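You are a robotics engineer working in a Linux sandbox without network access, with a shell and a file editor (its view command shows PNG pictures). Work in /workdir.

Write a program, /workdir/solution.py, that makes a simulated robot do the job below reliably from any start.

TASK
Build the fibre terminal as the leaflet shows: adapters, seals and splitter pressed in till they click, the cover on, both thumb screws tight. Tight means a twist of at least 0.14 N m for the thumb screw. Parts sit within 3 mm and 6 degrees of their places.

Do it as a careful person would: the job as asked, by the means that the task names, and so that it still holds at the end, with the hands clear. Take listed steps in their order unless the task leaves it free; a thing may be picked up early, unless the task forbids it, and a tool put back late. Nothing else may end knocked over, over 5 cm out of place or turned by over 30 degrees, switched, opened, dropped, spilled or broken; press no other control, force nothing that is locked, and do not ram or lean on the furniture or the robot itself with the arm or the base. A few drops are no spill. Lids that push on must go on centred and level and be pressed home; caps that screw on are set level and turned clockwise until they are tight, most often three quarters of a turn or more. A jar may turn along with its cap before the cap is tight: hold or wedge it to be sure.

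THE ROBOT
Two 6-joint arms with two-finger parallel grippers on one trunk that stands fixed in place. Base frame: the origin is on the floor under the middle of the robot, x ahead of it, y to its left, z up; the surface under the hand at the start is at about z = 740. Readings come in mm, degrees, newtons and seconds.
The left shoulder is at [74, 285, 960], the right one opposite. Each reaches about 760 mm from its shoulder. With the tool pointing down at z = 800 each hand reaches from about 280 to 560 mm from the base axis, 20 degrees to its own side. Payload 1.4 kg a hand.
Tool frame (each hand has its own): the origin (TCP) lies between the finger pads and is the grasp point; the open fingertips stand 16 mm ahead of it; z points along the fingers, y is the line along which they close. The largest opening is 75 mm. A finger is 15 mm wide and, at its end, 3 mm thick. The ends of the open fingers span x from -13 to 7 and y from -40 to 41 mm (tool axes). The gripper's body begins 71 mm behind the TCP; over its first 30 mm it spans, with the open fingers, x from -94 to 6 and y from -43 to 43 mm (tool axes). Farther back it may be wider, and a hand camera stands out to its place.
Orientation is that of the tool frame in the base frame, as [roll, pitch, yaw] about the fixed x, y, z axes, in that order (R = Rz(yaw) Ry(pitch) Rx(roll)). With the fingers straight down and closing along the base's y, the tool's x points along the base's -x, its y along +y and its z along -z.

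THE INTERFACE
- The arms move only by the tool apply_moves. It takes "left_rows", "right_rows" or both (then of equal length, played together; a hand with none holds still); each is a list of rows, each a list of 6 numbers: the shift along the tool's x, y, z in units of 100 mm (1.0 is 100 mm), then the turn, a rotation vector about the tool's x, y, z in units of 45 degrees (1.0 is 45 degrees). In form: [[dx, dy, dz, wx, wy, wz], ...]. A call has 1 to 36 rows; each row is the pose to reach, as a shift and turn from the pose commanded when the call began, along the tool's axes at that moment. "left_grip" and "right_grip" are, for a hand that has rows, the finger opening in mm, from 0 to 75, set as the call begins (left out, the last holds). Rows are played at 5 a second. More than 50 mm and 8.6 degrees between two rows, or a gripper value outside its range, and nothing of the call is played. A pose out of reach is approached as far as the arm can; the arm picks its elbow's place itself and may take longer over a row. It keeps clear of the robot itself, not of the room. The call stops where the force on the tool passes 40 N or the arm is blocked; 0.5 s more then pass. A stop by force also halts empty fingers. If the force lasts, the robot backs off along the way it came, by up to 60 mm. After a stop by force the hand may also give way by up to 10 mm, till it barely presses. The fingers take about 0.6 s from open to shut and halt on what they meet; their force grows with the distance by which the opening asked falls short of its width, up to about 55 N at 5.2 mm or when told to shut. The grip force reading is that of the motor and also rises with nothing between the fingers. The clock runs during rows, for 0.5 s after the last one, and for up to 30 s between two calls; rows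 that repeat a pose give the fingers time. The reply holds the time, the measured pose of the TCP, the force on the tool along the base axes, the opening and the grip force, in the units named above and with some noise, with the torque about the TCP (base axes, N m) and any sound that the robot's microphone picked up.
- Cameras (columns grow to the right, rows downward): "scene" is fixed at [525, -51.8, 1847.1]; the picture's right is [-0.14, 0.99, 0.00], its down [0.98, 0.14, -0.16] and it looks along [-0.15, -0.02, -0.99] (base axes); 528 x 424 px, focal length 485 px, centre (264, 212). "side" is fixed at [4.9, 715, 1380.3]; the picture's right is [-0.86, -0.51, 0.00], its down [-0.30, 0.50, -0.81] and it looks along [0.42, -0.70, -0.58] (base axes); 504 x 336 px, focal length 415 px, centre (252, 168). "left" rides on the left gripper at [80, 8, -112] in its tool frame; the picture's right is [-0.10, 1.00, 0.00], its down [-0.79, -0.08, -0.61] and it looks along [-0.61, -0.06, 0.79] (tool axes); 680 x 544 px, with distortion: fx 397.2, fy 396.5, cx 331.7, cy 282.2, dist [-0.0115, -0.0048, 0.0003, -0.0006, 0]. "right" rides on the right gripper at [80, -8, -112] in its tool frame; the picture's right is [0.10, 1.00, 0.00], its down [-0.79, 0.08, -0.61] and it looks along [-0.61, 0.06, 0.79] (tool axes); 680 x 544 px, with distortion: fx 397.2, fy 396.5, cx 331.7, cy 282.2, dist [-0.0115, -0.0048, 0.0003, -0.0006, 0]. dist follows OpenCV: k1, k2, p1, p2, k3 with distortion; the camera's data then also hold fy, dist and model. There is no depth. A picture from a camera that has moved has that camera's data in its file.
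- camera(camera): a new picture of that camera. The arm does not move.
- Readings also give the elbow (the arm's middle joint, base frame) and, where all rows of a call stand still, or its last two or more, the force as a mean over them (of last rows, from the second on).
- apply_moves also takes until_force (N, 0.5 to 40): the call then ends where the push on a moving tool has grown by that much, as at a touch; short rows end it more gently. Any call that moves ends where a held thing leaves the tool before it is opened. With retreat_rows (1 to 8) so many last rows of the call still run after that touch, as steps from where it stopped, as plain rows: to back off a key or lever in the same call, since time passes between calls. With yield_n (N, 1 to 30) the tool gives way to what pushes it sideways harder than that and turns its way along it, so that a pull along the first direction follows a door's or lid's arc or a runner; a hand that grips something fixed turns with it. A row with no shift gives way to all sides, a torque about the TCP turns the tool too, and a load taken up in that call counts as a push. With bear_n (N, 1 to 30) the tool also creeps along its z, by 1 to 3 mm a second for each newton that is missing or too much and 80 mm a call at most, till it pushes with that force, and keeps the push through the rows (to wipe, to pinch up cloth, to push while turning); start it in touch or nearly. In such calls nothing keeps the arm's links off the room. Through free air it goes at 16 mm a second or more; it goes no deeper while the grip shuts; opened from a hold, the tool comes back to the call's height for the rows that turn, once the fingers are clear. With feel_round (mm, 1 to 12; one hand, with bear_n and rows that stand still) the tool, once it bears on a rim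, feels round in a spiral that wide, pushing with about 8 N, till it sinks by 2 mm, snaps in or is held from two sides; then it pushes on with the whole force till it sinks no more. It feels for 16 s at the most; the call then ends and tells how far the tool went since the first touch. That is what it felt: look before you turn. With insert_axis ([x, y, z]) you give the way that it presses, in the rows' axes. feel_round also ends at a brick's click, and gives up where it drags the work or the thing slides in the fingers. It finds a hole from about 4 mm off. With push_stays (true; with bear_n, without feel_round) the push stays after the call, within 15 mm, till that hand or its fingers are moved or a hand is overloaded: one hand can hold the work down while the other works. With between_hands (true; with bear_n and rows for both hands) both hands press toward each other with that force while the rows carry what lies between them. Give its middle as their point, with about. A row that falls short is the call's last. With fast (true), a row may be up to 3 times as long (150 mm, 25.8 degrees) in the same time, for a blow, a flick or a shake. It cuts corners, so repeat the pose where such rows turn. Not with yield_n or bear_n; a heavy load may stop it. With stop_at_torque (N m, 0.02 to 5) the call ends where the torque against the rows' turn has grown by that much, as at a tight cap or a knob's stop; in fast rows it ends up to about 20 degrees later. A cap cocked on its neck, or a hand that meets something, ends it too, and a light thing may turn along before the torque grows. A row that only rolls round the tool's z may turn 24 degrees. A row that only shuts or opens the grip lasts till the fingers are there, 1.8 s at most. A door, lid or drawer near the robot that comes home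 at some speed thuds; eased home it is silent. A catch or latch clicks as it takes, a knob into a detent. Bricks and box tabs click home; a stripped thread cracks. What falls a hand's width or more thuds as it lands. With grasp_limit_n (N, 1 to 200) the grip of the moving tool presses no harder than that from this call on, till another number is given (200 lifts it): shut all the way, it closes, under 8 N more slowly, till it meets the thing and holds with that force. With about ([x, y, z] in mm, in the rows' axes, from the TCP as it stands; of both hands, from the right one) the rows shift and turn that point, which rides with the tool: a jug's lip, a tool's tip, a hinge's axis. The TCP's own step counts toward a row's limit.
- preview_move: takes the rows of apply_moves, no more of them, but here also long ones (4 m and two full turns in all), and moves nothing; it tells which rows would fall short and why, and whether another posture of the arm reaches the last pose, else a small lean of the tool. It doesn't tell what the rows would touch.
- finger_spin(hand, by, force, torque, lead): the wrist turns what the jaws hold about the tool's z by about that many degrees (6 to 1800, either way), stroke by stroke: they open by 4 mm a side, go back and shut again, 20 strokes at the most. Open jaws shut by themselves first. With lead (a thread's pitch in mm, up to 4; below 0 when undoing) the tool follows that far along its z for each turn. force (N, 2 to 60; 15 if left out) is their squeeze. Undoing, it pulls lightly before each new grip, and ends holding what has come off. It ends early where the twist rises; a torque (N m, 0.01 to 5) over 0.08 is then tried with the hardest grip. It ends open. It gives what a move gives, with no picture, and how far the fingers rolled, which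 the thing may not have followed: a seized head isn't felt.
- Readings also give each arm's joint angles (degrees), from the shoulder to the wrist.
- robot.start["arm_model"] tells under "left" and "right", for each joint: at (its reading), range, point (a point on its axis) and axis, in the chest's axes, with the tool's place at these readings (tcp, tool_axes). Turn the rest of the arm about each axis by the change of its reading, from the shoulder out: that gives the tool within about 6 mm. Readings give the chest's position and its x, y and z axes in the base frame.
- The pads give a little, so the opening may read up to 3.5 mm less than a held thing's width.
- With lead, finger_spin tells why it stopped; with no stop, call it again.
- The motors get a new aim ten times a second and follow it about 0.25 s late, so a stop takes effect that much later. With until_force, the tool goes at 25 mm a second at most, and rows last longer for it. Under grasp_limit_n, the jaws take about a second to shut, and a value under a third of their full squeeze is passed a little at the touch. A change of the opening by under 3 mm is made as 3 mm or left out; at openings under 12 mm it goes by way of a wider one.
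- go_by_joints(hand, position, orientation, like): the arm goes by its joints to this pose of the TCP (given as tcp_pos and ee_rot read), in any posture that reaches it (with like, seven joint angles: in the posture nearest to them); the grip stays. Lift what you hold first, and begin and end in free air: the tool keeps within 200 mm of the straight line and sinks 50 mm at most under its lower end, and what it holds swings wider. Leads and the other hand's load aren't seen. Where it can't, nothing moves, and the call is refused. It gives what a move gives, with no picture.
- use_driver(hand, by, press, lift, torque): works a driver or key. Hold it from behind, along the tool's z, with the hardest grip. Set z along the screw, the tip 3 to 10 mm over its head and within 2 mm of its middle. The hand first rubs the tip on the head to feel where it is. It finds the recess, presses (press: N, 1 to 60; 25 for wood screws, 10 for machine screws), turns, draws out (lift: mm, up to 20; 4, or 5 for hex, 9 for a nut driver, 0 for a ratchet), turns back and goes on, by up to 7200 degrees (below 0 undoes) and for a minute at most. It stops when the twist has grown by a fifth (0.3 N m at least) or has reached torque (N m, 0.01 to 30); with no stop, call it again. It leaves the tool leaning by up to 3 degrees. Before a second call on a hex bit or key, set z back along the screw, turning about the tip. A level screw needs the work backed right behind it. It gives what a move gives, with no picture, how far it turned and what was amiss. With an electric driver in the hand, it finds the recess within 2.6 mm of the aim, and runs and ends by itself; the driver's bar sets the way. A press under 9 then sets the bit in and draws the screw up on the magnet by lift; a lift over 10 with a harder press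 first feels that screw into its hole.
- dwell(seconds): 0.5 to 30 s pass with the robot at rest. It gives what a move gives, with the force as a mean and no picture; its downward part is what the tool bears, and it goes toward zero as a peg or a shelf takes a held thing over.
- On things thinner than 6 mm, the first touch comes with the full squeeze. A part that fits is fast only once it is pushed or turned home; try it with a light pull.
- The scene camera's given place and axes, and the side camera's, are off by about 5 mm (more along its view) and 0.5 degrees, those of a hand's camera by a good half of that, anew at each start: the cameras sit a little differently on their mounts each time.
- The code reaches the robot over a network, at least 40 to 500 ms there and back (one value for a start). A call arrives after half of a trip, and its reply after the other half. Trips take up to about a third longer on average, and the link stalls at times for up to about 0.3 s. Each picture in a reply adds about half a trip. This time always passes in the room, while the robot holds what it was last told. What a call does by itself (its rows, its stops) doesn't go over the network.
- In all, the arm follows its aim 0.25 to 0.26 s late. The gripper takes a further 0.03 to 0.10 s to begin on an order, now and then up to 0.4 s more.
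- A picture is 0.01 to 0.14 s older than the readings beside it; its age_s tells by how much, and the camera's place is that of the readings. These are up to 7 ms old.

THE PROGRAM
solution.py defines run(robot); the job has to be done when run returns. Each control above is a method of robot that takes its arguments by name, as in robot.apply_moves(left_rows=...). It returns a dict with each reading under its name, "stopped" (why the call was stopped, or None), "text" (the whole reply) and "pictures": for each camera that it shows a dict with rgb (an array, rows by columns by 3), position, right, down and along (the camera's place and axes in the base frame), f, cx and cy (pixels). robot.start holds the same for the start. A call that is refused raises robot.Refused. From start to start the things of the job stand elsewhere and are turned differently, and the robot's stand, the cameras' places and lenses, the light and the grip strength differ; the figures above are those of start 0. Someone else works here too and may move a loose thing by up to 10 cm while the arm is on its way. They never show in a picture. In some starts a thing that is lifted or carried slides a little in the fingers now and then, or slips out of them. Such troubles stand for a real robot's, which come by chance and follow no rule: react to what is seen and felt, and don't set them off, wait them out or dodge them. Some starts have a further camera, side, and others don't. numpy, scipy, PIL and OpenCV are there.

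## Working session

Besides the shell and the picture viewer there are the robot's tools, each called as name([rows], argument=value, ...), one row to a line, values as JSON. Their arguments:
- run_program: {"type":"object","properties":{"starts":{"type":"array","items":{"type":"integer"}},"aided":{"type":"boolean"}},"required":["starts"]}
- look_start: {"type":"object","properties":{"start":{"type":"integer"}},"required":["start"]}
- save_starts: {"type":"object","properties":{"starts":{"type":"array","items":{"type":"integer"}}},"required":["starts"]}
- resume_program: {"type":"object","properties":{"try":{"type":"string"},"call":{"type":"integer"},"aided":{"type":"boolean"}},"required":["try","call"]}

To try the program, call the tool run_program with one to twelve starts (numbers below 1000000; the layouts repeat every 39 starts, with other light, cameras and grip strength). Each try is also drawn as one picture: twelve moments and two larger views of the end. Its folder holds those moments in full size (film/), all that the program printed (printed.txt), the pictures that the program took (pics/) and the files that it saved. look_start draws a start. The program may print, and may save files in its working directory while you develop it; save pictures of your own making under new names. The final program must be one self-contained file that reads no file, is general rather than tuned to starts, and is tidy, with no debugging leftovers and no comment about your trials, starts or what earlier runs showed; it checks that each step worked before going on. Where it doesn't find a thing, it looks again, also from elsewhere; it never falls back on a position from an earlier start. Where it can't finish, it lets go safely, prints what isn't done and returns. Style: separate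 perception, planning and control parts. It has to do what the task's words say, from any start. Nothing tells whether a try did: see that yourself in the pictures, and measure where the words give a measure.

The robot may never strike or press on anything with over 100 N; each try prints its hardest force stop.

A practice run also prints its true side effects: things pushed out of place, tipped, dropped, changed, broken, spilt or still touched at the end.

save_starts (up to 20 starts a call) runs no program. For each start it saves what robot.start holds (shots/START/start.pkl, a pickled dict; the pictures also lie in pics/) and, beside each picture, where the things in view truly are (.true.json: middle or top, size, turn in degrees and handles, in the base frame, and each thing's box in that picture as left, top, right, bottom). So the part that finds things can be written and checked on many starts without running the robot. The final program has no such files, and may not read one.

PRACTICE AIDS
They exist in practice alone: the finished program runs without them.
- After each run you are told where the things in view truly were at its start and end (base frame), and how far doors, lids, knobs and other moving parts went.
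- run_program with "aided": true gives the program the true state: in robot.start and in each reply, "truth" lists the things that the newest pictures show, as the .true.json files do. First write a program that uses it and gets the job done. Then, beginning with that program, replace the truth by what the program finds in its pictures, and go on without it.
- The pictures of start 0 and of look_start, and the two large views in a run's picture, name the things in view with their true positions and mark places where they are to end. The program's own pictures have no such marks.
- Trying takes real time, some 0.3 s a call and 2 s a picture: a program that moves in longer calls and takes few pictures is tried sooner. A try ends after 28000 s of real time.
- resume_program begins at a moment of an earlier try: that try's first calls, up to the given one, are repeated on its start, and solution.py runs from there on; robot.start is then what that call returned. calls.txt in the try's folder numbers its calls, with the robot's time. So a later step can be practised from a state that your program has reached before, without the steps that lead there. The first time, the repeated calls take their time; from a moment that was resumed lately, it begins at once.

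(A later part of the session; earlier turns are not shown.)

```bash
cd /workdir && cat src/c_edges.py src/g_sight.py src/h_arm.py
```

```text
# =============================================================================
# Perception: fitting edge models to pictures
# =============================================================================


class View:
    """One picture with its lens, and a mask of what the hand hides in it."""

    def __init__(self, picture):
        self.rgb = np.asarray(picture["rgb"], np.float32)
        self.smooth = cv2.GaussianBlur(self.rgb, (0, 0), 0.6)
        self.focal = np.array([picture["f"], picture.get("fy", picture["f"])], float)
        self.centre = np.array([picture["cx"], picture["cy"]], float) - 0.5
        self.lens = np.array(picture.get("dist", np.zeros(5)), float)
        axes = np.column_stack([picture["right"], picture["down"], picture["along"]])
        u, _, vt = np.linalg.svd(axes)
        self.pose = frame(u @ vt, picture["position"])
        self.hidden = np.zeros(self.rgb.shape[:2], np.uint8)

    def project(self, points):
        """Pixels of points given in the camera's frame."""
        xy = points[..., :2] / np.maximum(points[..., 2:], 1.0)
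        x, y = xy[..., 0], xy[..., 1]
        r2 = np.minimum(x * x + y * y, 3.0)
        k1, k2, p1, p2, k3 = self.lens
        radial = 1 + r2 * (k1 + r2 * (k2 + r2 * k3))
        bent = np.stack([x * radial + 2 * p1 * x * y + p2 * (r2 + 2 * x * x),
                         y * radial + p1 * (r2 + 2 * y * y) + 2 * p2 * x * y], -1)
        return bent * self.focal + self.centre

    def hide(self, points, border=3, mask=None):
        """Mask the convex outline of points given in the camera's frame."""
        mask = self.hidden if mask is None else mask
        hull = cv2.convexHull(np.clip(self.project(points), -3000, 3000).round().astype(np.int32))
        cv2.fillConvexPoly(mask, hull, 1)
        if border:
            cv2.polylines(mask, [hull], True, 1, 2 * border + 1)

    def shows(self, pixels, mask=None, border=4):
        mask = self.hidden if mask is None else mask
        rows, cols = mask.shape
        inside = np.all((pixels >= border) & (pixels < [cols - border, rows - border]), -1)
        at = np.clip(pixels.round().astype(int), 0, [cols - 1, rows - 1])
        return inside & (mask[at[..., 1], at[..., 0]] == 0)

    def colours(self, pixels):
        grid = np.asarray(pixels, np.float32).reshape(len(pixels), -1, 2)
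        found = cv2.remap(self.smooth, grid, None, cv2.INTER_LINEAR, borderMode=cv2.BORDER_REPLICATE)
        return found.reshape(*np.shape(pixels)[:-1], 3)


@dataclass
class Edges:
    """Edge samples of a shape as one camera sees them."""
    points: np.ndarray
    tangents: np.ndarray
    inward: np.ndarray
    contrast: np.ndarray
    index: np.ndarray

    def only(self, keep):
        return Edges(*(a[keep] for a in (self.points, self.tangents, self.inward, self.contrast, self.index)))

    def in_picture(self, view, pose):
        """Points in the camera's frame, their pixels, and the normals toward each edge's own face."""
        points = carry(pose, self.points)
        pixels = view.project(points)
        along = unit(view.project(points + 0.2 * self.tangents @ pose[:3, :3].T) - pixels)
        normals = np.c_[-along[:, 1], along[:, 0]]
        side = view.project(points + 0.2 * self.inward @ pose[:3, :3].T) - pixels
        return points, pixels, normals * np.where(np.sum(side * normals, 1) < 0, -1, 1)[:, None]


def visible_edges(view, shape, pose, mask=None):
    """The edges of `shape` at `pose` (in the camera's frame) that show, with the colour step due at each."""
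    eye = inverse(pose)[:3, 3]
    up = pose[:3, :3].T @ view.pose[2, :3]
    points, tangents, normal_a, normal_b, inward_a, inward_b, colour_a, colour_b = shape.samples(eye)
    sight = unit(eye - points)
    facing_a, facing_b = np.sum(normal_a * sight, 1), np.sum(normal_b * sight, 1)
    front_a, front_b = facing_a > 0, facing_b > 0
    lit_a = colour_a * (0.68 + 0.32 * normal_a @ up)[:, None]
    lit_b = colour_b * (0.68 + 0.32 * normal_b @ up)[:, None]
    own = np.where(front_a[:, None], lit_a, lit_b)
    other = np.where((front_a & front_b)[:, None], lit_b, TABLE_COLOUR)
    inward = np.where(front_a[:, None], inward_a, inward_b)
    step = own - other
    if shape.by_hue:
        step -= step.mean(1, keepdims=True)
    grazing = front_a & front_b & (np.minimum(facing_a, facing_b) < 0.12)
    keep = (front_a | front_b) & ~grazing & (np.linalg.norm(step, axis=1) > 7)
    if not shape.creases:
        keep &= (front_a != front_b) | np.all(normal_a == normal_b, 1)
    keep &= np.abs(np.sum(tangents * sight, 1)) < 0.95
    in_camera = carry(pose, points)
    keep &= (in_camera[:, 2] > 30) & view.shows(view.project(in_camera), mask)
    keep[keep] = ~shape.blocks(points[keep], sight[keep])
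    if not shape.hollow:
        outline = keep & (front_a != front_b)
        keep[outline] = ~shape.blocks(points[outline], -sight[outline])
    return Edges(points, tangents, inward, unit(step), np.arange(len(points))).only(keep)


def edge_responses(view, pixels, normals, contrast, offsets):
    """Strength of the due colour step at offsets along each normal, in [0, 1), and its raw size."""
    along = np.c_[normals[:, 1], -normals[:, 0]]
    line = pixels[:, None] + offsets[None, :, None] * normals[:, None]
    colours = sum(view.colours(line + k * along[:, None]) for k in (-1.2, 0, 1.2)) / 3
    slope = np.gradient(np.einsum("nkc,nc->nk", colours, contrast), offsets, axis=1)
    relative = np.maximum(slope, 0) / (colours.mean(2) + 25)
    return relative / (relative + 0.025), slope


def match_edges(view, pixels, normals, contrast, reach):
    """Offset along each normal to the likeliest edge within `reach` pixels, and its strength."""
    offsets = np.arange(-np.ceil(reach) - 1, np.ceil(reach) + 1.1, 0.5)
    strength, slope = edge_responses(view, pixels, normals, contrast, offsets)
    peak = (slope[:, 1:-1] >= slope[:, :-2]) & (slope[:, 1:-1] > slope[:, 2:])
    nearness = np.exp(-0.5 * (offsets[1:-1] / (0.6 * reach + 0.5)) ** 2)
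    merit = peak * strength[:, 1:-1] ** 2 * nearness
    best, rows = merit.argmax(1) + 1, np.arange(len(pixels))
    before, at, after = (slope[rows, best + k] for k in (-1, 0, 1))
    fine = np.clip(0.5 * (before - after) / np.minimum(before - 2 * at + after, -1e-6), -0.5, 0.5)
    return offsets[best] + 0.5 * fine, np.where(merit.max(1) > 0, strength[rows, best], 0)


def edge_jacobian(view, pose, edges, points, normals):
    """How far each edge moves along its normal per unit of the shape's own twist."""
    lens = np.c_[normals * view.focal, -np.sum(normals * view.focal * points[:, :2], 1) / points[:, 2]]
    by_shift = (lens / points[:, 2:]) @ pose[:3, :3]
    return np.c_[by_shift, np.radians(np.cross(edges.points, by_shift))]


@dataclass
class Fit:
    pose: np.ndarray
    cov: np.ndarray
    quality: float
    count: int


def refine(view, shape, start, prior, cov, reaches=(4, 2.5, 1.5, 1.5), mask=None):
    """Pull the shape's pose from `start` onto the picture's edges, held by the prior and its covariance."""
    pose, belief = start, np.linalg.inv(cov)
    for reach in reaches:
        edges = visible_edges(view, shape, pose, mask)
        if len(edges.points) < 12:
            return Fit(prior, cov, 0.0, 0)
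        _, pixels, normals = edges.in_picture(view, pose)
        offsets, strength = match_edges(view, pixels, normals, edges.contrast, reach)
        found = pixels + offsets[:, None] * normals
        noise = 0.35 * np.sqrt(max(len(pixels) / 25, 1))
        for _ in range(4):
            points = carry(pose, edges.points)
            miss = np.sum((found - view.project(points)) * normals, 1)
            weight = strength ** 2 / (1 + (miss / (0.35 * reach)) ** 2) / noise ** 2
            jac = edge_jacobian(view, pose, edges, points, normals)
            info = jac.T @ (jac * weight[:, None]) + belief
            pull = jac.T @ (weight * miss) - belief @ to_twist(inverse(prior) @ pose)
            pose = pose @ from_twist(np.linalg.solve(info, pull))
    quality = np.mean(np.minimum(strength / 0.5, 1) * np.exp(-0.5 * (miss / 0.8) ** 2))
    return Fit(pose, np.linalg.inv(info), float(quality), len(miss))


def slide(view, shape, pose, reach, mask=None, keep=1):
    """The best few poses that shift the shape in the picture by up to `reach` pixels, with their scores."""
    edges = visible_edges(view, shape, pose, mask)
    if len(edges.points) < 12:
        return []
    edges = edges.only(np.linspace(0, len(edges.points) - 1, min(len(edges.points), 220)).astype(int))
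    _, pixels, normals = edges.in_picture(view, pose)
    reach = int(np.ceil(reach))
    span = int(np.ceil(reach * 1.42)) + 1
    strength, _ = edge_responses(view, pixels, normals, edges.contrast, np.arange(-span, span + 1.0))
    strength = cv2.dilate(strength.astype(np.float32), np.ones((1, 3), np.uint8))
    steps = np.arange(-reach, reach + 0.1, 1.0 if reach < 15 else 2.0)
    moves = np.stack(np.meshgrid(steps, steps), -1)
    across = (moves @ normals.T).round().astype(int) + span
    score = strength[np.arange(len(pixels)), across].mean(-1).astype(np.float32)
    tops = np.argwhere(score >= cv2.dilate(score, np.ones((5, 5), np.uint8)))
    tops = sorted(map(tuple, tops), key=lambda at: -score[at])[:keep]
    middle = carry(pose, edges.points.mean(0))
    found = []
    for at in tops:
        target = middle + np.r_[moves[at] / view.focal * middle[2], 0]
        swing = np.degrees(np.cross(unit(middle), unit(target)))
        found.append((float(score[at]), from_twist(np.r_[0, 0, 0, swing]) @ pose))
    return found


def search(view, shape, guesses, cov, reach, mask=None, tries=3):
    """Best fit from any of the guessed poses, each of which may be `reach` pixels off."""
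    keep = 1 if len(guesses) > 8 else 2
    starts = [(score, pose, guess) for guess in guesses for score, pose in slide(view, shape, guess, reach, mask, keep)]
    starts.sort(key=lambda start: -start[0])
    fits = [refine(view, shape, pose, guess, cov, (6, 4, 2.5, 1.5, 1.5), mask) for _, pose, guess in starts[:tries]]
    return max(fits, key=lambda fit: fit.quality, default=Fit(guesses[0], cov, 0.0, 0))
# =============================================================================
# Perception: the cameras on the hands
# =============================================================================

MOUNTS = {"left": from_twist([79.9, 7.9, -112, -28.456, -31.376, 91.767]),
          "right": from_twist([79.9, -7.6, -111.6, -30.569, -27.724, 81.097])}
# Sections of a finger: z, its two ends in x, and its thickness.
FINGER = ((16, -5.7, 5.5, 2.8), (1.5, -19, 6.3, 4.9), (-12.7, -27.6, 6.5, 7.5), (-58, -55, 7.5, 26), (-71, -60, 7.5, 26))


def find_mount(hand, picture, opening):
    """The camera's true pose in the tool frame, from how it sees the open fingers."""
    view, fingers, given = View(picture), finger_shape(opening), inverse(MOUNTS[hand])
    view.hidden[400:] = 1
    cov = spread([3.5, 3.5, 3.5, 0.4, 0.4, 0.4], MOUNTS[hand])
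    starts = [start for depth in (-8, -4, 0, 4, 8) for start in slide(view, fingers, shift(z=depth) @ given, 30, keep=2)]
    starts.sort(key=lambda start: -start[0])
    fits = [refine(view, fingers, frame(given[:3, :3], pose[:3, 3]), given, cov, (8, 6, 4, 3, 2, 1.5, 1.5))
            for _, pose in starts[:3]]
    best = max(fits, key=lambda fit: fit.quality)
    return inverse(best.pose)


class HandView(View):
    """A picture from a hand, with the posture that it was taken in."""

    def __init__(self, picture, calibration, hand, joints, mount, opening):
        super().__init__(picture)
        self.hand, self.joints, self.mount = hand, joints, mount
        self.tag = ""  # DEV
        self.pose = calibration.tool(hand, joints) @ mount
        for side, pair in itertools.product((-1, 1), zip(FINGER, FINGER[1:])):
            self.hide_on_tool([(x, side * (opening / 2 + out), z) for z, *ends, thickness in pair
                               for x in ends for out in (0, thickness)])
        self.hide_on_tool(corners((-94, -60, -100), (7, 60, -61)))
        self.hidden[470:] = 1

    def hide_on_tool(self, points):
        self.hide(carry(inverse(self.mount), points))


class Load:
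    """A thing between the fingers. Its pose is in the tool frame."""

    def __init__(self, kind, grasp, pose):
        self.kind, self.grasp, self.pose, self.last_seen = kind, grasp, pose, None

    @property
    def points(self):
        return carry(self.pose, self.kind.points)

    def refit(self, view, doubt):
        """The pose that the picture shows, given the deviations of the known one along the tool's axes."""
        middle = carry(self.pose, (0, 0, self.kind.rests[0].height))
        cov = spread(doubt, inverse(self.pose) @ shift(*middle))
        fit = search(view, self.kind.shape, [inverse(view.mount) @ self.pose], cov, 4 + 4 * doubt[0])
        return view.mount @ fit.pose, fit.quality

    def track(self, view):
        """Measure the pose at the first look, and follow any sliding at later ones. Returns the fit's quality."""
        loose = (2.5, 0.5, 2.0, 0.7, 5, 0.7)
        if self.last_seen is None:
            self.pose, _ = self.refit(view, (1.5, 0.4, 0.5, 0.5, 2, 0.5))
        seen, quality = self.refit(view, loose)
        if self.last_seen is None:
            self.last_seen = seen
        camera = inverse(view.mount)
        before, now = (view.project(carry(camera @ pose, self.kind.points)) for pose in (self.last_seen, seen))
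        if quality > 0.45 and np.median(np.linalg.norm(now - before, axis=1)) > 1.5:
            self.pose, self.last_seen = seen @ inverse(self.last_seen) @ self.pose, seen
        trace("held", self.kind.name, view.tag, q=quality, off=pose_error(self.pose, self.grasp.held), seen=pose_error(seen, self.grasp.held))  # DEV
        return quality
# =============================================================================
# Control: one arm
# =============================================================================

TRAIL = np.array([0.16, 0.38, 0.25, 0.16, 0.2, 0.18]) + BACKLASH  # degrees by which a moving joint stops short


class Trouble(Exception):
    """A step did not go as planned."""


class Arm:
    """Moves one arm between true poses, and keeps track of what it was last told."""

    def __init__(self, robot, hand, calibration):
        self.robot, self.hand, self.calibration = robot, hand, calibration
        self.read, self.slack, self.droop, self.clicks = None, np.zeros(6), np.zeros(6), 0
        self.note(robot.start)
        self.command = self.read

    def note(self, reply):
        axes = Rotation.from_euler("xyz", reply[f"{self.hand}_ee_rot"], degrees=True).as_matrix()
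        read = backward(self.hand, frame(axes, reply[f"{self.hand}_tcp_pos"]))
        if self.read is not None:
            self.slack = np.clip(self.slack + read - self.read, -BACKLASH, BACKLASH)
        self.read, self.width = read, reply[f"{self.hand}_grip_width"]
        self.clicks += any(sound in str(reply.get("heard")) for sound in ("snap", "click"))
        self.reply = {key: value for key, value in reply.items() if key not in ("pictures", "truth", "text")}  # DEV

    @property
    def joints(self):
        return self.read - self.slack

    @property
    def pose(self):
        return self.calibration.tool(self.hand, self.joints)

    def joints_for(self, pose):
        return self.calibration.joints(self.hand, pose)

    def play(self, path, grip=None, **options):
        """Command these joint vectors one after the other."""
        for first in range(0, len(path), 36):
            part, start = path[first:first + 36], inverse(forward(self.hand, self.command))
            rows = [to_twist(start @ forward(self.hand, joints)) / [100, 100, 100, 45, 45, 45] for joints in part]
            order = {f"{self.hand}_rows": np.array(rows).tolist(), **options}
            if grip is not None:
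                order[f"{self.hand}_grip"] = float(np.clip(grip, 0, 75))
            reply = self.robot.apply_moves(**order)
            self.note(reply)
            if reply["stopped"] or any("out of reach" in key for key in reply):
                self.command = self.read
                raise Trouble(f"the {self.hand} arm stopped short: {reply['stopped'] or 'out of reach'}")
            self.command = part[-1]

    def steps(self, waypoints, stride=40.0, swing=8.0):
        """Joint vectors through these waypoints that keep to the size of a row."""
        path = [self.command]
        for goal in waypoints:
            start = path[-1]
            for count in itertools.count(1):
                leg = np.linspace(start, goal, count + 1)
                poses = [forward(self.hand, joints) for joints in leg]
                if all(np.all(np.less(gap(a, b), (stride, swing))) for a, b in zip(poses, poses[1:])):
                    break
            path.extend(leg[1:])
        return path[1:]

    def jump(self, joints):
        """Go by the joints to a posture. This also makes the robot's command known exactly."""
        pose = forward(self.hand, joints)
        self.note(self.robot.go_by_joints(
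            hand=self.hand, position=pose[:3, 3].tolist(), like=np.insert(joints, 2, 0).tolist(),
            orientation=Rotation.from_matrix(pose[:3, :3]).as_euler("xyz", degrees=True).tolist()))
        self.command = joints

    def follow(self, goals, grip=None, free=True):
        """Lead the joints through these angles, allowing for their friction; a joint that is to stay is left alone."""
        commands, command, expected = [], self.command, self.joints
        for goal in goals:
            moves = np.abs(goal - expected) > 0.04
            command = np.where(moves, goal + self.droop + TRAIL * np.sign(goal - expected), command)
            expected = np.where(moves, goal, expected)
            commands.append(command)
        moved = command != self.command
        self.play(self.steps(commands) + [command], grip)
        if free:
            self.droop += 0.4 * moved * np.clip(expected - self.joints, -0.5, 0.5)

    def line(self, pose, stride=30.0, grip=None, free=True):
        """Go straight to a true pose."""
        start = self.pose
        distance, angle = gap(start, pose)
        count = int(max(distance / stride, angle / 7)) + 1
        self.follow([self.joints_for(blend(start, pose, (k + 1) / count)) for k in range(count)], grip, free)

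    def settle(self, pose, stride=10.0, tolerance=1.0):
        """Go straight to a true pose, and make up for what the joints fall short by."""
        self.line(pose, stride)
        for _ in range(3):
            if gap(self.pose, pose)[0] > tolerance:
                self.follow([self.joints_for(pose)])

    def aim(self, point, target, tolerance):
        """Set the wrist so that a dip of the shoulder alone brings a point of the tool onto the target's origin.

        The tolerance holds along the target's x and y. Returns the miss that is left.
        """
        for attempt in itertools.count():
            slopes = target[:3, :3].T @ jacobian(self.hand, self.joints, point)[:3]
            offset = carry(inverse(target) @ self.pose, point)
            if offset[2] < 2 and attempt < 12:
                self.dip(point, offset[2] - 4.5)
                continue
            landing = np.eye(3)[:2] - np.outer(slopes[:2, 1] / slopes[2, 1], Z)
            miss, levers = landing @ offset, landing @ slopes[:, 3:5]
            if np.all(np.abs(miss) < tolerance) or attempt >= 12:
                return miss
            change = np.linalg.solve(levers, -miss)
            for joint in np.argsort(np.abs(change)):
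                scaled = levers[:, 1 - joint] / tolerance
                alone = -scaled @ (miss / tolerance) / (scaled @ scaled)
                if np.all(np.abs(miss + alone * levers[:, 1 - joint]) < 0.7 * np.array(tolerance)):
                    change[joint], change[1 - joint] = 0, alone
                    break
            self.follow([self.joints + np.r_[0, 0, 0, change, 0]])

    def dip(self, point, depth):
        """Lower a point of the tool by the shoulder alone: unlike a move of several joints, that keeps to its arc."""
        change = np.eye(6)[1] * -depth / jacobian(self.hand, self.joints, point)[2, 1]
        self.follow([self.joints + share * change for share in (0.33, 0.67, 1)], free=False)

    def press(self, poses, point, force):
        """Aim at these true poses in turn, and beyond them by as much as makes a point of the tool push down."""
        goals = []
        for joints in map(self.joints_for, poses):
            torque = -force * np.degrees(jacobian(self.hand, joints, point)[2]) / 1000
            goals.append(joints + self.droop + np.degrees(torque / JOINT_STIFFNESS))
        self.play(self.steps(goals, stride=6) + goals[-1:])

    def grip(self, opening, **options):
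        self.play([self.command] * 5, opening, **options)
```

```bash
cd /workdir && cat src/d_things.py src/f_calibration.py
```

```text
# =============================================================================
# The things of the job, each in its own frame with z up as it is fitted
# =============================================================================

CREAM, DARK, WHITE, BLACK = (225, 215, 190), (70, 65, 50), (228, 226, 224), (42, 42, 42)
GREEN, BLUE, ORANGE, YELLOW, BRASS = (45, 165, 90), (55, 95, 185), (220, 100, 25), (215, 200, 45), (150, 115, 45)
PANE, GREY = (125, 143, 158), (62, 62, 66)

TABLE, WALL_TOP, CASE_FLOOR = 740.0, 37.0, 4.0
SLOTS, NOTCHES, POSTS = (-54, -18, 18, 54), (-60, 60), (-68, 68)


def notched_wall(shape, centres, half_width, bottom, outer, inner):
    """A long wall of the case between y = outer and y = inner, with openings in its top."""
    low, high = sorted((outer, inner))
    out = np.sign(outer) * Y
    shape.solid((-95, low, 0), (95, high, bottom))
    ends = [-95, *(centre + side * half_width for centre in centres for side in (-1, 1)), 95]
    for a, b in zip(ends[::2], ends[1::2]):
        shape.solid((a, low, 0), (b, high, WALL_TOP))
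        shape.crease((a, outer, WALL_TOP), (b, outer, WALL_TOP), Z, out)
        shape.crease((max(a, -92), inner, WALL_TOP), (min(b, 92), inner, WALL_TOP), Z, -out)
    for centre in centres:
        shape.crease((centre - half_width, outer, bottom), (centre + half_width, outer, bottom), Z, out)
        for side in (-1, 1):
            x = centre + side * half_width
            shape.crease((x, outer, bottom), (x, outer, WALL_TOP), -side * X, out)


def case_shape():
    shape = Shape(CREAM, 3.0, hollow=True)
    notched_wall(shape, SLOTS, 6.8, 27, -70, -60)
    notched_wall(shape, NOTCHES, 7.5, 20.4, 70, 67)
    for side in (-1, 1):
        shape.solid((min(side * 92, side * 95), -70, 0), (max(side * 92, side * 95), 70, WALL_TOP))
        shape.crease((side * 95, -70, WALL_TOP), (side * 95, 70, WALL_TOP), Z, side * X)
        shape.crease((side * 92, -60, WALL_TOP), (side * 92, 67, WALL_TOP), Z, -side * X)
        for end in (-1, 1):
            shape.crease((side * 95, end * 70, 0), (side * 95, end * 70, WALL_TOP), side * X, end * Y)
        shape.circle(side * 68, 0, 23.1, 9)
        shape.rod(side * 68, 0, 0, 23.1, 9)
    shape.solid((-95, -70, 0), (95, 70, CASE_FLOOR))
    shape.solid((-38.4, 21.6, 0), (38.4, 50.4, 10.9))
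    shape.rim(rectangle(-38.4, 21.6, 38.4, 50.4), 10.9)
    shape.rim(rectangle(-35.3, 24.7, 35.3, 47.3), 10.9, -1)
    shape.spacing = 2.0
    shape.circle(-24, -14, 21.9, 3.4)
    shape.rod(-24, -14, 0, 21.9, 3.4)
    shape.circle(34, -14, 11.9, 14.45)
    shape.circle(34, -14, 11.9, 10.4, -1)
    shape.rod(34, -14, 0, 11.9, 14.45)
    shape.spacing = 1.25
    for x in POSTS:
        shape.circle(x, 0, WALL_TOP, 5.9)
        shape.spot(shift(x, 0, WALL_TOP), 2.65, DARK, CREAM)
        shape.rod(x, 0, 0, WALL_TOP, 5.9)
    for centre, side in itertools.product(SLOTS, (-1, 1)):
        mouth, end = centre + side * 7.3, centre + side * 11.35
        groove = [(mouth, -66.77), (end, -66.77), (end, -63.25), (mouth, -63.25)]
        shape.border(groove[::side], WALL_TOP, DARK, CREAM)
    return shape


def adapter_shape():
    shape = Shape(GREEN, 1.0, by_hue=True)
    shape.block((-6.5, -13.7, 0), (6.5, 13.7, 9.3))
    shape.block((-10.8, -1.45, 0), (-6.5, 1.45, 9))
    shape.block((6.5, -1.45, 0), (10.8, 1.45, 9))
    return shape


def seal_shape():
    shape = Shape(BLACK, 1.0, creases=False)
    for low, high in ((1.85, 6.65), (-6.65, -1.85)):
        shape.prism([(0, -9.8, low + 1.2, 9.8, high - 1.2), (1.15, -10.9, low, 10.9, high),
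                     (16.45, -10.9, low, 10.9, high)])
    shape.solid((-7, -3, 1), (7, 3, 16.45))
    for side in (-1, 1):
        shape.spot(shift(0, side * 6.65, 8.03) @ turn(0, -90 * side), 5, (70, 70, 70), BLACK)
    return shape


def screw_shape():
    shape = Shape(BRASS, 1.0, by_hue=True, creases=False)
    shape.lathe([(9.95, 18.4), (11.2, 19.65), (11.2, 28.75), (9.95, 30)])
    shape.lathe([(4.5, 13.4), (5.7, 14.6), (5.7, 18.9)])
    shape.lathe([(0.85, 0), (2.15, 1.3), (2.15, 14.5)])
    return shape


def splitter_shape():
    shape = Shape(BLUE, 2.0, by_hue=True)
    shape.block((-35, -11, 0), (35, 11, 15.5))
    shape.border(rectangle(-18.05, -7.05, 18.05, 7.05), 15.5, WHITE, BLUE)
    return shape


def capsule_shape():
    shape = Shape(ORANGE, 1.2, by_hue=True, creases=False)
    shape.lathe([(9, 0), (10, 1), (10, 17), (9, 18)])
    shape.spot(shift(z=18), 5.5, WHITE, ORANGE)
    return shape


def spool_shape():
    shape = Shape(GREY, 2.0, creases=False)
    shape.lathe([(22.5, 0), (22.5, 2)])
    shape.lathe([(22.5, 16), (22.5, 18)])
    shape.rod(0, 0, 0, 18, 22.5)
    shape.spot(shift(z=18), 18, YELLOW, GREY)
    return shape


def deck_shape():
    shape = Shape(WHITE, 3.0, hollow=True)
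    shape.rim(rectangle(-82, -26, 82, 26), 12)
    shape.rim(rectangle(-79, -23, 79, 23), 12, -1)
    shape.solid((-82, -26, 0), (82, 26, 3.5))
    for side in (-1, 1):
        shape.solid((side * 80.5 - 1.5, -26, 0), (side * 80.5 + 1.5, 26, 12))
        shape.solid((-82, side * 24.5 - 1.5, 0), (82, side * 24.5 + 1.5, 12))
        for end in (-1, 1):
            shape.crease((side * 82, end * 26, 0), (side * 82, end * 26, 12), side * X, end * Y)
    shape.spacing = 1.5
    for x in POSTS:
        shape.spot(shift(x, 0, 3.5), 6.8, (140, 140, 145), WHITE)
    return shape


def cover_shape():
    shape = Shape((240, 230, 205), 4.0, hollow=True)
    shape.rim(rectangle(-95, -70, 95, 70), 12.1)
    shape.border(rectangle(-85, -60, 85, 60), 12.1, PANE, shape.colour)
    shape.spacing = 2.0
    shape.rim(rectangle(-19, -4, 19, 4), 35)
    shape.solid((-19, -4, 12.1), (19, 4, 35))
    shape.solid((-22, -7, 12.1), (22, 7, 31))
    shape.solid((-95, -70, 0), (95, 70, 12.1))
    for x in POSTS:
        shape.spot(shift(x, 0, 12.1), 3, (105, 115, 125), PANE)
    return shape


def holder_shape():
    shape = Shape(GREY, 2.0)
    shape.block((-45, -16, 0), (45, 16, 3))
    for x in (-26, 26):
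        shape.lathe([(8, 3), (8, 18.7)], x)
        shape.spot(shift(x, 0, 18.7), 2.9, (20, 20, 20), GREY)
    return shape


def finger_shape(opening):
    """The outline of both fingers in the tool frame, as the hand's camera sees them."""
    shape = Shape((50, 50, 50), 1.5)
    for side in (-1, 1):
        def on_finger(x, out, z):
            return x, side * (opening / 2 + out), z

        outer = [on_finger(6.07, 3.06, 13.8), on_finger(6.53, 7.43, -12.66), on_finger(7.18, 19, -42)]
        inner = [on_finger(-5.64, 0.44, 16.14), on_finger(-18.84, 0.44, 1.46), on_finger(-45.44, 0.44, -42)]
        for a, b in zip(outer, outer[1:]):
            shape.crease(a, b, X, unit([-0.5, side, 0.6]))
        for a, b in zip(inner, inner[1:]):
            shape.crease(a, b, -side * Y, unit([-1, 0, 1]))
        shape.crease(on_finger(5.07, 0.44, 16.14), inner[0], -side * Y, Z)
        shape.spacing = 0.25
        shape.crease(on_finger(6.07, 0.2, 14.49), on_finger(6.07, 1.2, 14.49), X, Z)
        shape.spacing = 1.5
    return shape


@dataclass(frozen=True)
class Rest:
    """A way for a thing to lie: rolled about its x, with its middle this high, alike after 360 / twins degrees."""
    roll: int
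    height: float
    twins: int
    stable: bool = True


class Kind:
    """A kind of thing; its first rest is the upright one.

    A small thing is known by the area of its paint, and by the share of its outline that this fills. A large one is
    known by its pattern: rectangles from the middle outward (half length, half width), each painted (1) or not (-1).
    """

    def __init__(self, name, count, shape, rests, paint, area=None, fill=None, pattern=None):
        self.name, self.count, self.shape, self.rests = name, count, shape, rests
        self.paint, self.area, self.fill, self.pattern = paint, area, fill, pattern
        self.points = np.concatenate(shape.hulls)

    def lying(self, rest):
        """The thing's pose over the spot where it lies."""
        return shift(z=rest.height) @ turn(0, rest.roll) @ shift(z=-self.rests[0].height)


CASE = Kind("case", 1, case_shape(), [Rest(0, 20, 1)], "cream", pattern=[(97, 72, 1), (120, 95, -1)])
COVER = Kind("cover", 1, cover_shape(), [Rest(0, 11, 2)], "pale", pattern=[(82, 57, -1), (96, 71, 1), (110, 85, -1)])
DECK = Kind("deck", 1, deck_shape(), [Rest(0, 9, 2)], "white", pattern=[(82, 26, 1), (96, 40, -1)])
HOLDER = Kind("holder", 1, holder_shape(), [Rest(0, 3, 2)], "black", pattern=[(45, 16, 1), (57, 28, -1)])
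ADAPTER = Kind("adapter", 4, adapter_shape(), [Rest(0, 4.65, 2)], "green", (200, 1000), 0.75)
SPOOL = Kind("spool", 1, spool_shape(), [Rest(0, 9, 24)], "yellow", (450, 2200), 0.5)
CAPSULE = Kind("capsule", 1, capsule_shape(), [Rest(0, 9, 24), Rest(90, 10, 1), Rest(180, 9, 24)],
               "orange", (130, 900), 0.65)
SPLITTER = Kind("splitter", 1, splitter_shape(), [Rest(0, 7.75, 2), Rest(90, 11, 1), Rest(180, 7.75, 2)],
                "blue", (500, 3400), 0.6)
SCREW = Kind("screw", 2, screw_shape(), [Rest(0, 24.2, 24, stable=False), Rest(90, 10.7, 1), Rest(180, 5.8, 24)],
             "brass", (120, 1000), 0.6)
SEAL = Kind("seal", 2, seal_shape(), [Rest(0, 8.2, 2), Rest(90, 6.65, 1)], "black", (150, 1000), 0.85)
LOOSE_KINDS = (COVER, ADAPTER, SPOOL, CAPSULE, SPLITTER, SCREW, DECK, HOLDER, SEAL)


@dataclass(eq=False)
class Thing:
    """A thing on a spot: a level frame under its middle. Doubt is in mm; quality is that of its last fit."""
    kind: Kind
    rest: Rest
    spot: np.ndarray
    doubt: float = 0.0
    quality: float = 1.0

    @property
    def pose(self):
        return self.spot @ self.kind.lying(self.rest)

    @property
    def middle(self):
        return carry(self.spot, (0, 0, self.rest.height))

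    @property
    def points(self):
        return carry(self.pose, self.kind.points)

    def become(self, other):
        """Take over a newer sighting, in whichever of its alike turns is nearest to the old one."""
        old, new = heading(self.spot[:3, 0]), heading(other.spot[:3, 0])
        if other.rest == self.rest:
            new = old + (wrap(new - old, 360 / self.rest.twins) if self.rest.twins <= 2 else 0)
        self.rest, self.spot = other.rest, planar(*other.spot[:3, 3], new)
        self.doubt, self.quality = other.doubt, other.quality

    def at(self, pose):
        """The same thing on the spot that belongs to this pose."""
        spot = pose @ inverse(self.kind.lying(self.rest))
        x, y, z = carry(spot, (0, 0, self.rest.height))
        return replace(self, spot=planar(x, y, z - self.rest.height, heading(spot[:3, 0])))


@dataclass(frozen=True, eq=False)
class Seat:
    """Where a part belongs in the case, and how it goes in.

    mouth: the height over the seat at which the part enters. play: by how much it may miss it in x and y.
    push: the hardest push that it is given, in N.
    lead, toe: it enters leaning by so many degrees, with the point so far along its -x first.
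    """
    kind: Kind
    place: np.ndarray
    mouth: float
    push: float
    clicks: bool = False
    play: tuple = (1.1, 1.1)
    lead: float = 0.0
    toe: float = 0.0


# The leaflet's steps, in their order.
STEPS = (
    [Seat(ADAPTER, shift(x, -65, 27.5), 9.5, 32, True, (2.0, 0.42), 15, 10.8) for x in SLOTS],
    [Seat(SEAL, shift(x, 68.5, 20.4), 16.6, 32, True, (2.0, 0.8), 20, 7) for x in NOTCHES],
    [Seat(CAPSULE, shift(34, -14, 4), 8, 8)],
    [Seat(SPOOL, shift(-24, -14, 4.3), 17.6, 4)],
    [Seat(SPLITTER, shift(0, 36, 5.8), 5.1, 32, True, (2.0, 0.42), 4, 35)],
    [Seat(DECK, shift(0, 0, 23.4), 13.6, 4)],
    [Seat(COVER, shift(0, 0.3, 30.5), 6.5, 8)],
    [Seat(SCREW, shift(x, 0, 33), 9.6, 4) for x in POSTS],
)


def seats_of(kind):
    return next(step for step in STEPS if step[0].kind is kind)
# =============================================================================
# Perception: where the hands truly are
# =============================================================================

BACKLASH = np.array([0.15, 0.02, 0.04, 0.06, 0.03, 0.0])


def pose_error(pose, reference):
    """Shift and turn, in base axes, that lead from `reference` to `pose`."""
    swing = Rotation.from_matrix(pose[:3, :3] @ reference[:3, :3].T).as_rotvec(degrees=True)
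    return np.r_[pose[:3, 3] - reference[:3, 3], swing]


class Calibration:
    """Kalman filter over the errors of both arms and the place of a landmark that lies on the table.

    An arm's errors are: joint offsets, a twist at the shoulder, a twist at the tool,
    the sag of three joints, and a rest that holds only near the posture of the last look.
    """

    OFFSETS, SHOULDER, FLANGE, SAG, LOCAL = slice(0, 6), slice(6, 12), slice(12, 18), slice(18, 21), slice(21, 27)
    LANDMARK = np.arange(54, 57)
    LOCAL_SPREAD = np.array([0.05, 0.05, 0.05, 0.08, 0.08, 0.08])
    LOCAL_RANGE = 25.0
    SCATTER = (0.15, 0.15, 0.15, 0.04, 0.04, 0.04)

    def __init__(self):
        sigmas = np.r_[0.6, 1.0, 1.2, 3, 3, 3, 12, 12, 6, 0.2, 0.2, 0.2, 0.9, 0.5, 0.6, 0.1, 0.1, 0.1,
                       0.2, 0.35, 0.35, self.LOCAL_SPREAD]
        errors = np.zeros(len(sigmas))
        errors[self.SAG] = 0.3, 0.6, 1.0
        self.state, self.cov = np.r_[errors, errors, 0, 0, 0], spread(np.r_[sigmas, sigmas, 1, 1, 1])
        self.slots = {hand: k * len(errors) + np.arange(len(errors)) for k, hand in enumerate(SIDES)}
        self.last_look = {}
        for hand, side in SIDES.items():
            home = pointing_down((430, -100 * side, TABLE + 60))
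            self.last_look[hand] = joints = backward(hand, home)
            self._update(self.slots[hand], lambda x: pose_error(self._tool(hand, joints, x), home)[:3],
                         spread([5, 5, 5]))

    def _tool(self, hand, joints, errors):
        bent = joints + errors[self.OFFSETS]
        bent += errors[self.LOCAL] * np.exp(-np.linalg.norm(joints - self.last_look[hand]) / self.LOCAL_RANGE)
        bent[1:4] -= errors[self.SAG] * jacobian(hand, joints, (-44, 0, -120))[2, 1:4] / 5
        pivot = shoulder(hand)
        base = shift(*pivot) @ from_twist(errors[self.SHOULDER]) @ shift(*-pivot)
        return base @ forward(hand, bent) @ from_twist(errors[self.FLANGE])

    def _slopes(self, function, values):
        level = function(values)
        return level, np.column_stack([function(values + step) - level for step in 0.01 * np.eye(len(values))]) / 0.01

    def _update(self, slots, misfit, noise, gate=np.inf):
        """Iterated update toward misfit(state[slots]) = 0; refused where it is more than `gate` sigmas off."""
        state = self.state
        for _ in range(3):
            miss, slopes = self._slopes(misfit, state[slots])
            surprise = slopes @ (state - self.state)[slots] - miss
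            cross = self.cov[:, slots] @ slopes.T
            weight = np.linalg.inv(slopes @ cross[slots] + noise)
            previous, state = state, self.state + cross @ weight @ surprise
            if np.abs(state - previous).max() < 0.5:
                break
        if surprise @ weight @ surprise > gate ** 2:
            return False
        cov = self.cov - cross @ weight @ cross.T
        self.state, self.cov = state, (cov + cov.T) / 2
        return True

    def tool(self, hand, joints):
        """True pose of the tool at these joint readings."""
        return self._tool(hand, joints, self.state[self.slots[hand]])

    def joints(self, hand, pose):
        """Joint readings at which the tool truly has this pose."""
        aim = pose
        for _ in range(4):
            joints = backward(hand, aim)
            aim = pose @ inverse(self.tool(hand, joints)) @ forward(hand, joints)
        return backward(hand, aim)

    def postures(self, hand, poses):
        """The same for a stack of poses, to within a degree."""
        errors, pivot = self.state[self.slots[hand]], shoulder(hand)
        base = shift(*pivot) @ from_twist(errors[self.SHOULDER]) @ shift(*-pivot)
        return backward(hand, inverse(base) @ poses @ inverse(from_twist(errors[self.FLANGE]))) - errors[self.OFFSETS]

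    def place_landmark(self, pose, doubt):
        """Start the landmark afresh, with the deviations of its x, y and yaw."""
        self.state[self.LANDMARK] = *pose[:2, 3], heading(pose[:3, 0])
        self.cov[self.LANDMARK], self.cov[:, self.LANDMARK] = 0, 0
        self.loosen(doubt)

    def loosen(self, doubt):
        """Allow for the landmark having moved by about this much in x, y and yaw."""
        self.cov[self.LANDMARK, self.LANDMARK] += np.square(doubt)

    @property
    def landmark(self):
        x, y, yaw = self.state[self.LANDMARK]
        return planar(x, y, TABLE, yaw)

    def _arrive(self, hand, joints):
        """Carry the local part of an arm's errors over to a new posture."""
        kept = np.exp(-np.linalg.norm(joints - self.last_look[hand]) / self.LOCAL_RANGE)
        local = self.slots[hand][self.LOCAL]
        self.state[local] *= kept
        self.cov[local] *= kept
        self.cov[:, local] *= kept
        self.cov[local, local] += (1 - kept ** 2) * self.LOCAL_SPREAD ** 2
        self.last_look[hand] = joints

    def _sight(self, hand, joints):
        """The slots that a look depends on, and the landmark's pose in the tool frame as a function of them."""
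        self._arrive(hand, joints)
        slots = np.r_[self.slots[hand], self.LANDMARK]
        return slots, lambda x: inverse(self._tool(hand, joints, x[:-3])) @ planar(x[-3], x[-2], TABLE, x[-1])

    def expect(self, hand, joints):
        """The landmark's pose in the tool frame, and the covariance of its own twist."""
        slots, sight = self._sight(hand, joints)
        pose = sight(self.state[slots])
        _, slopes = self._slopes(lambda x: to_twist(inverse(pose) @ sight(x)), self.state[slots])
        return pose, slopes @ self.cov[np.ix_(slots, slots)] @ slopes.T + spread(self.SCATTER, inverse(pose))

    def observe(self, hand, joints, pose, cov, gate=np.inf):
        """Take in that the landmark was seen at `pose` in the tool frame. Tells whether that was credible."""
        slots, sight = self._sight(hand, joints)
        return self._update(slots, lambda x: to_twist(inverse(pose) @ sight(x)),
                            cov + spread(self.SCATTER, inverse(pose)), gate)
```

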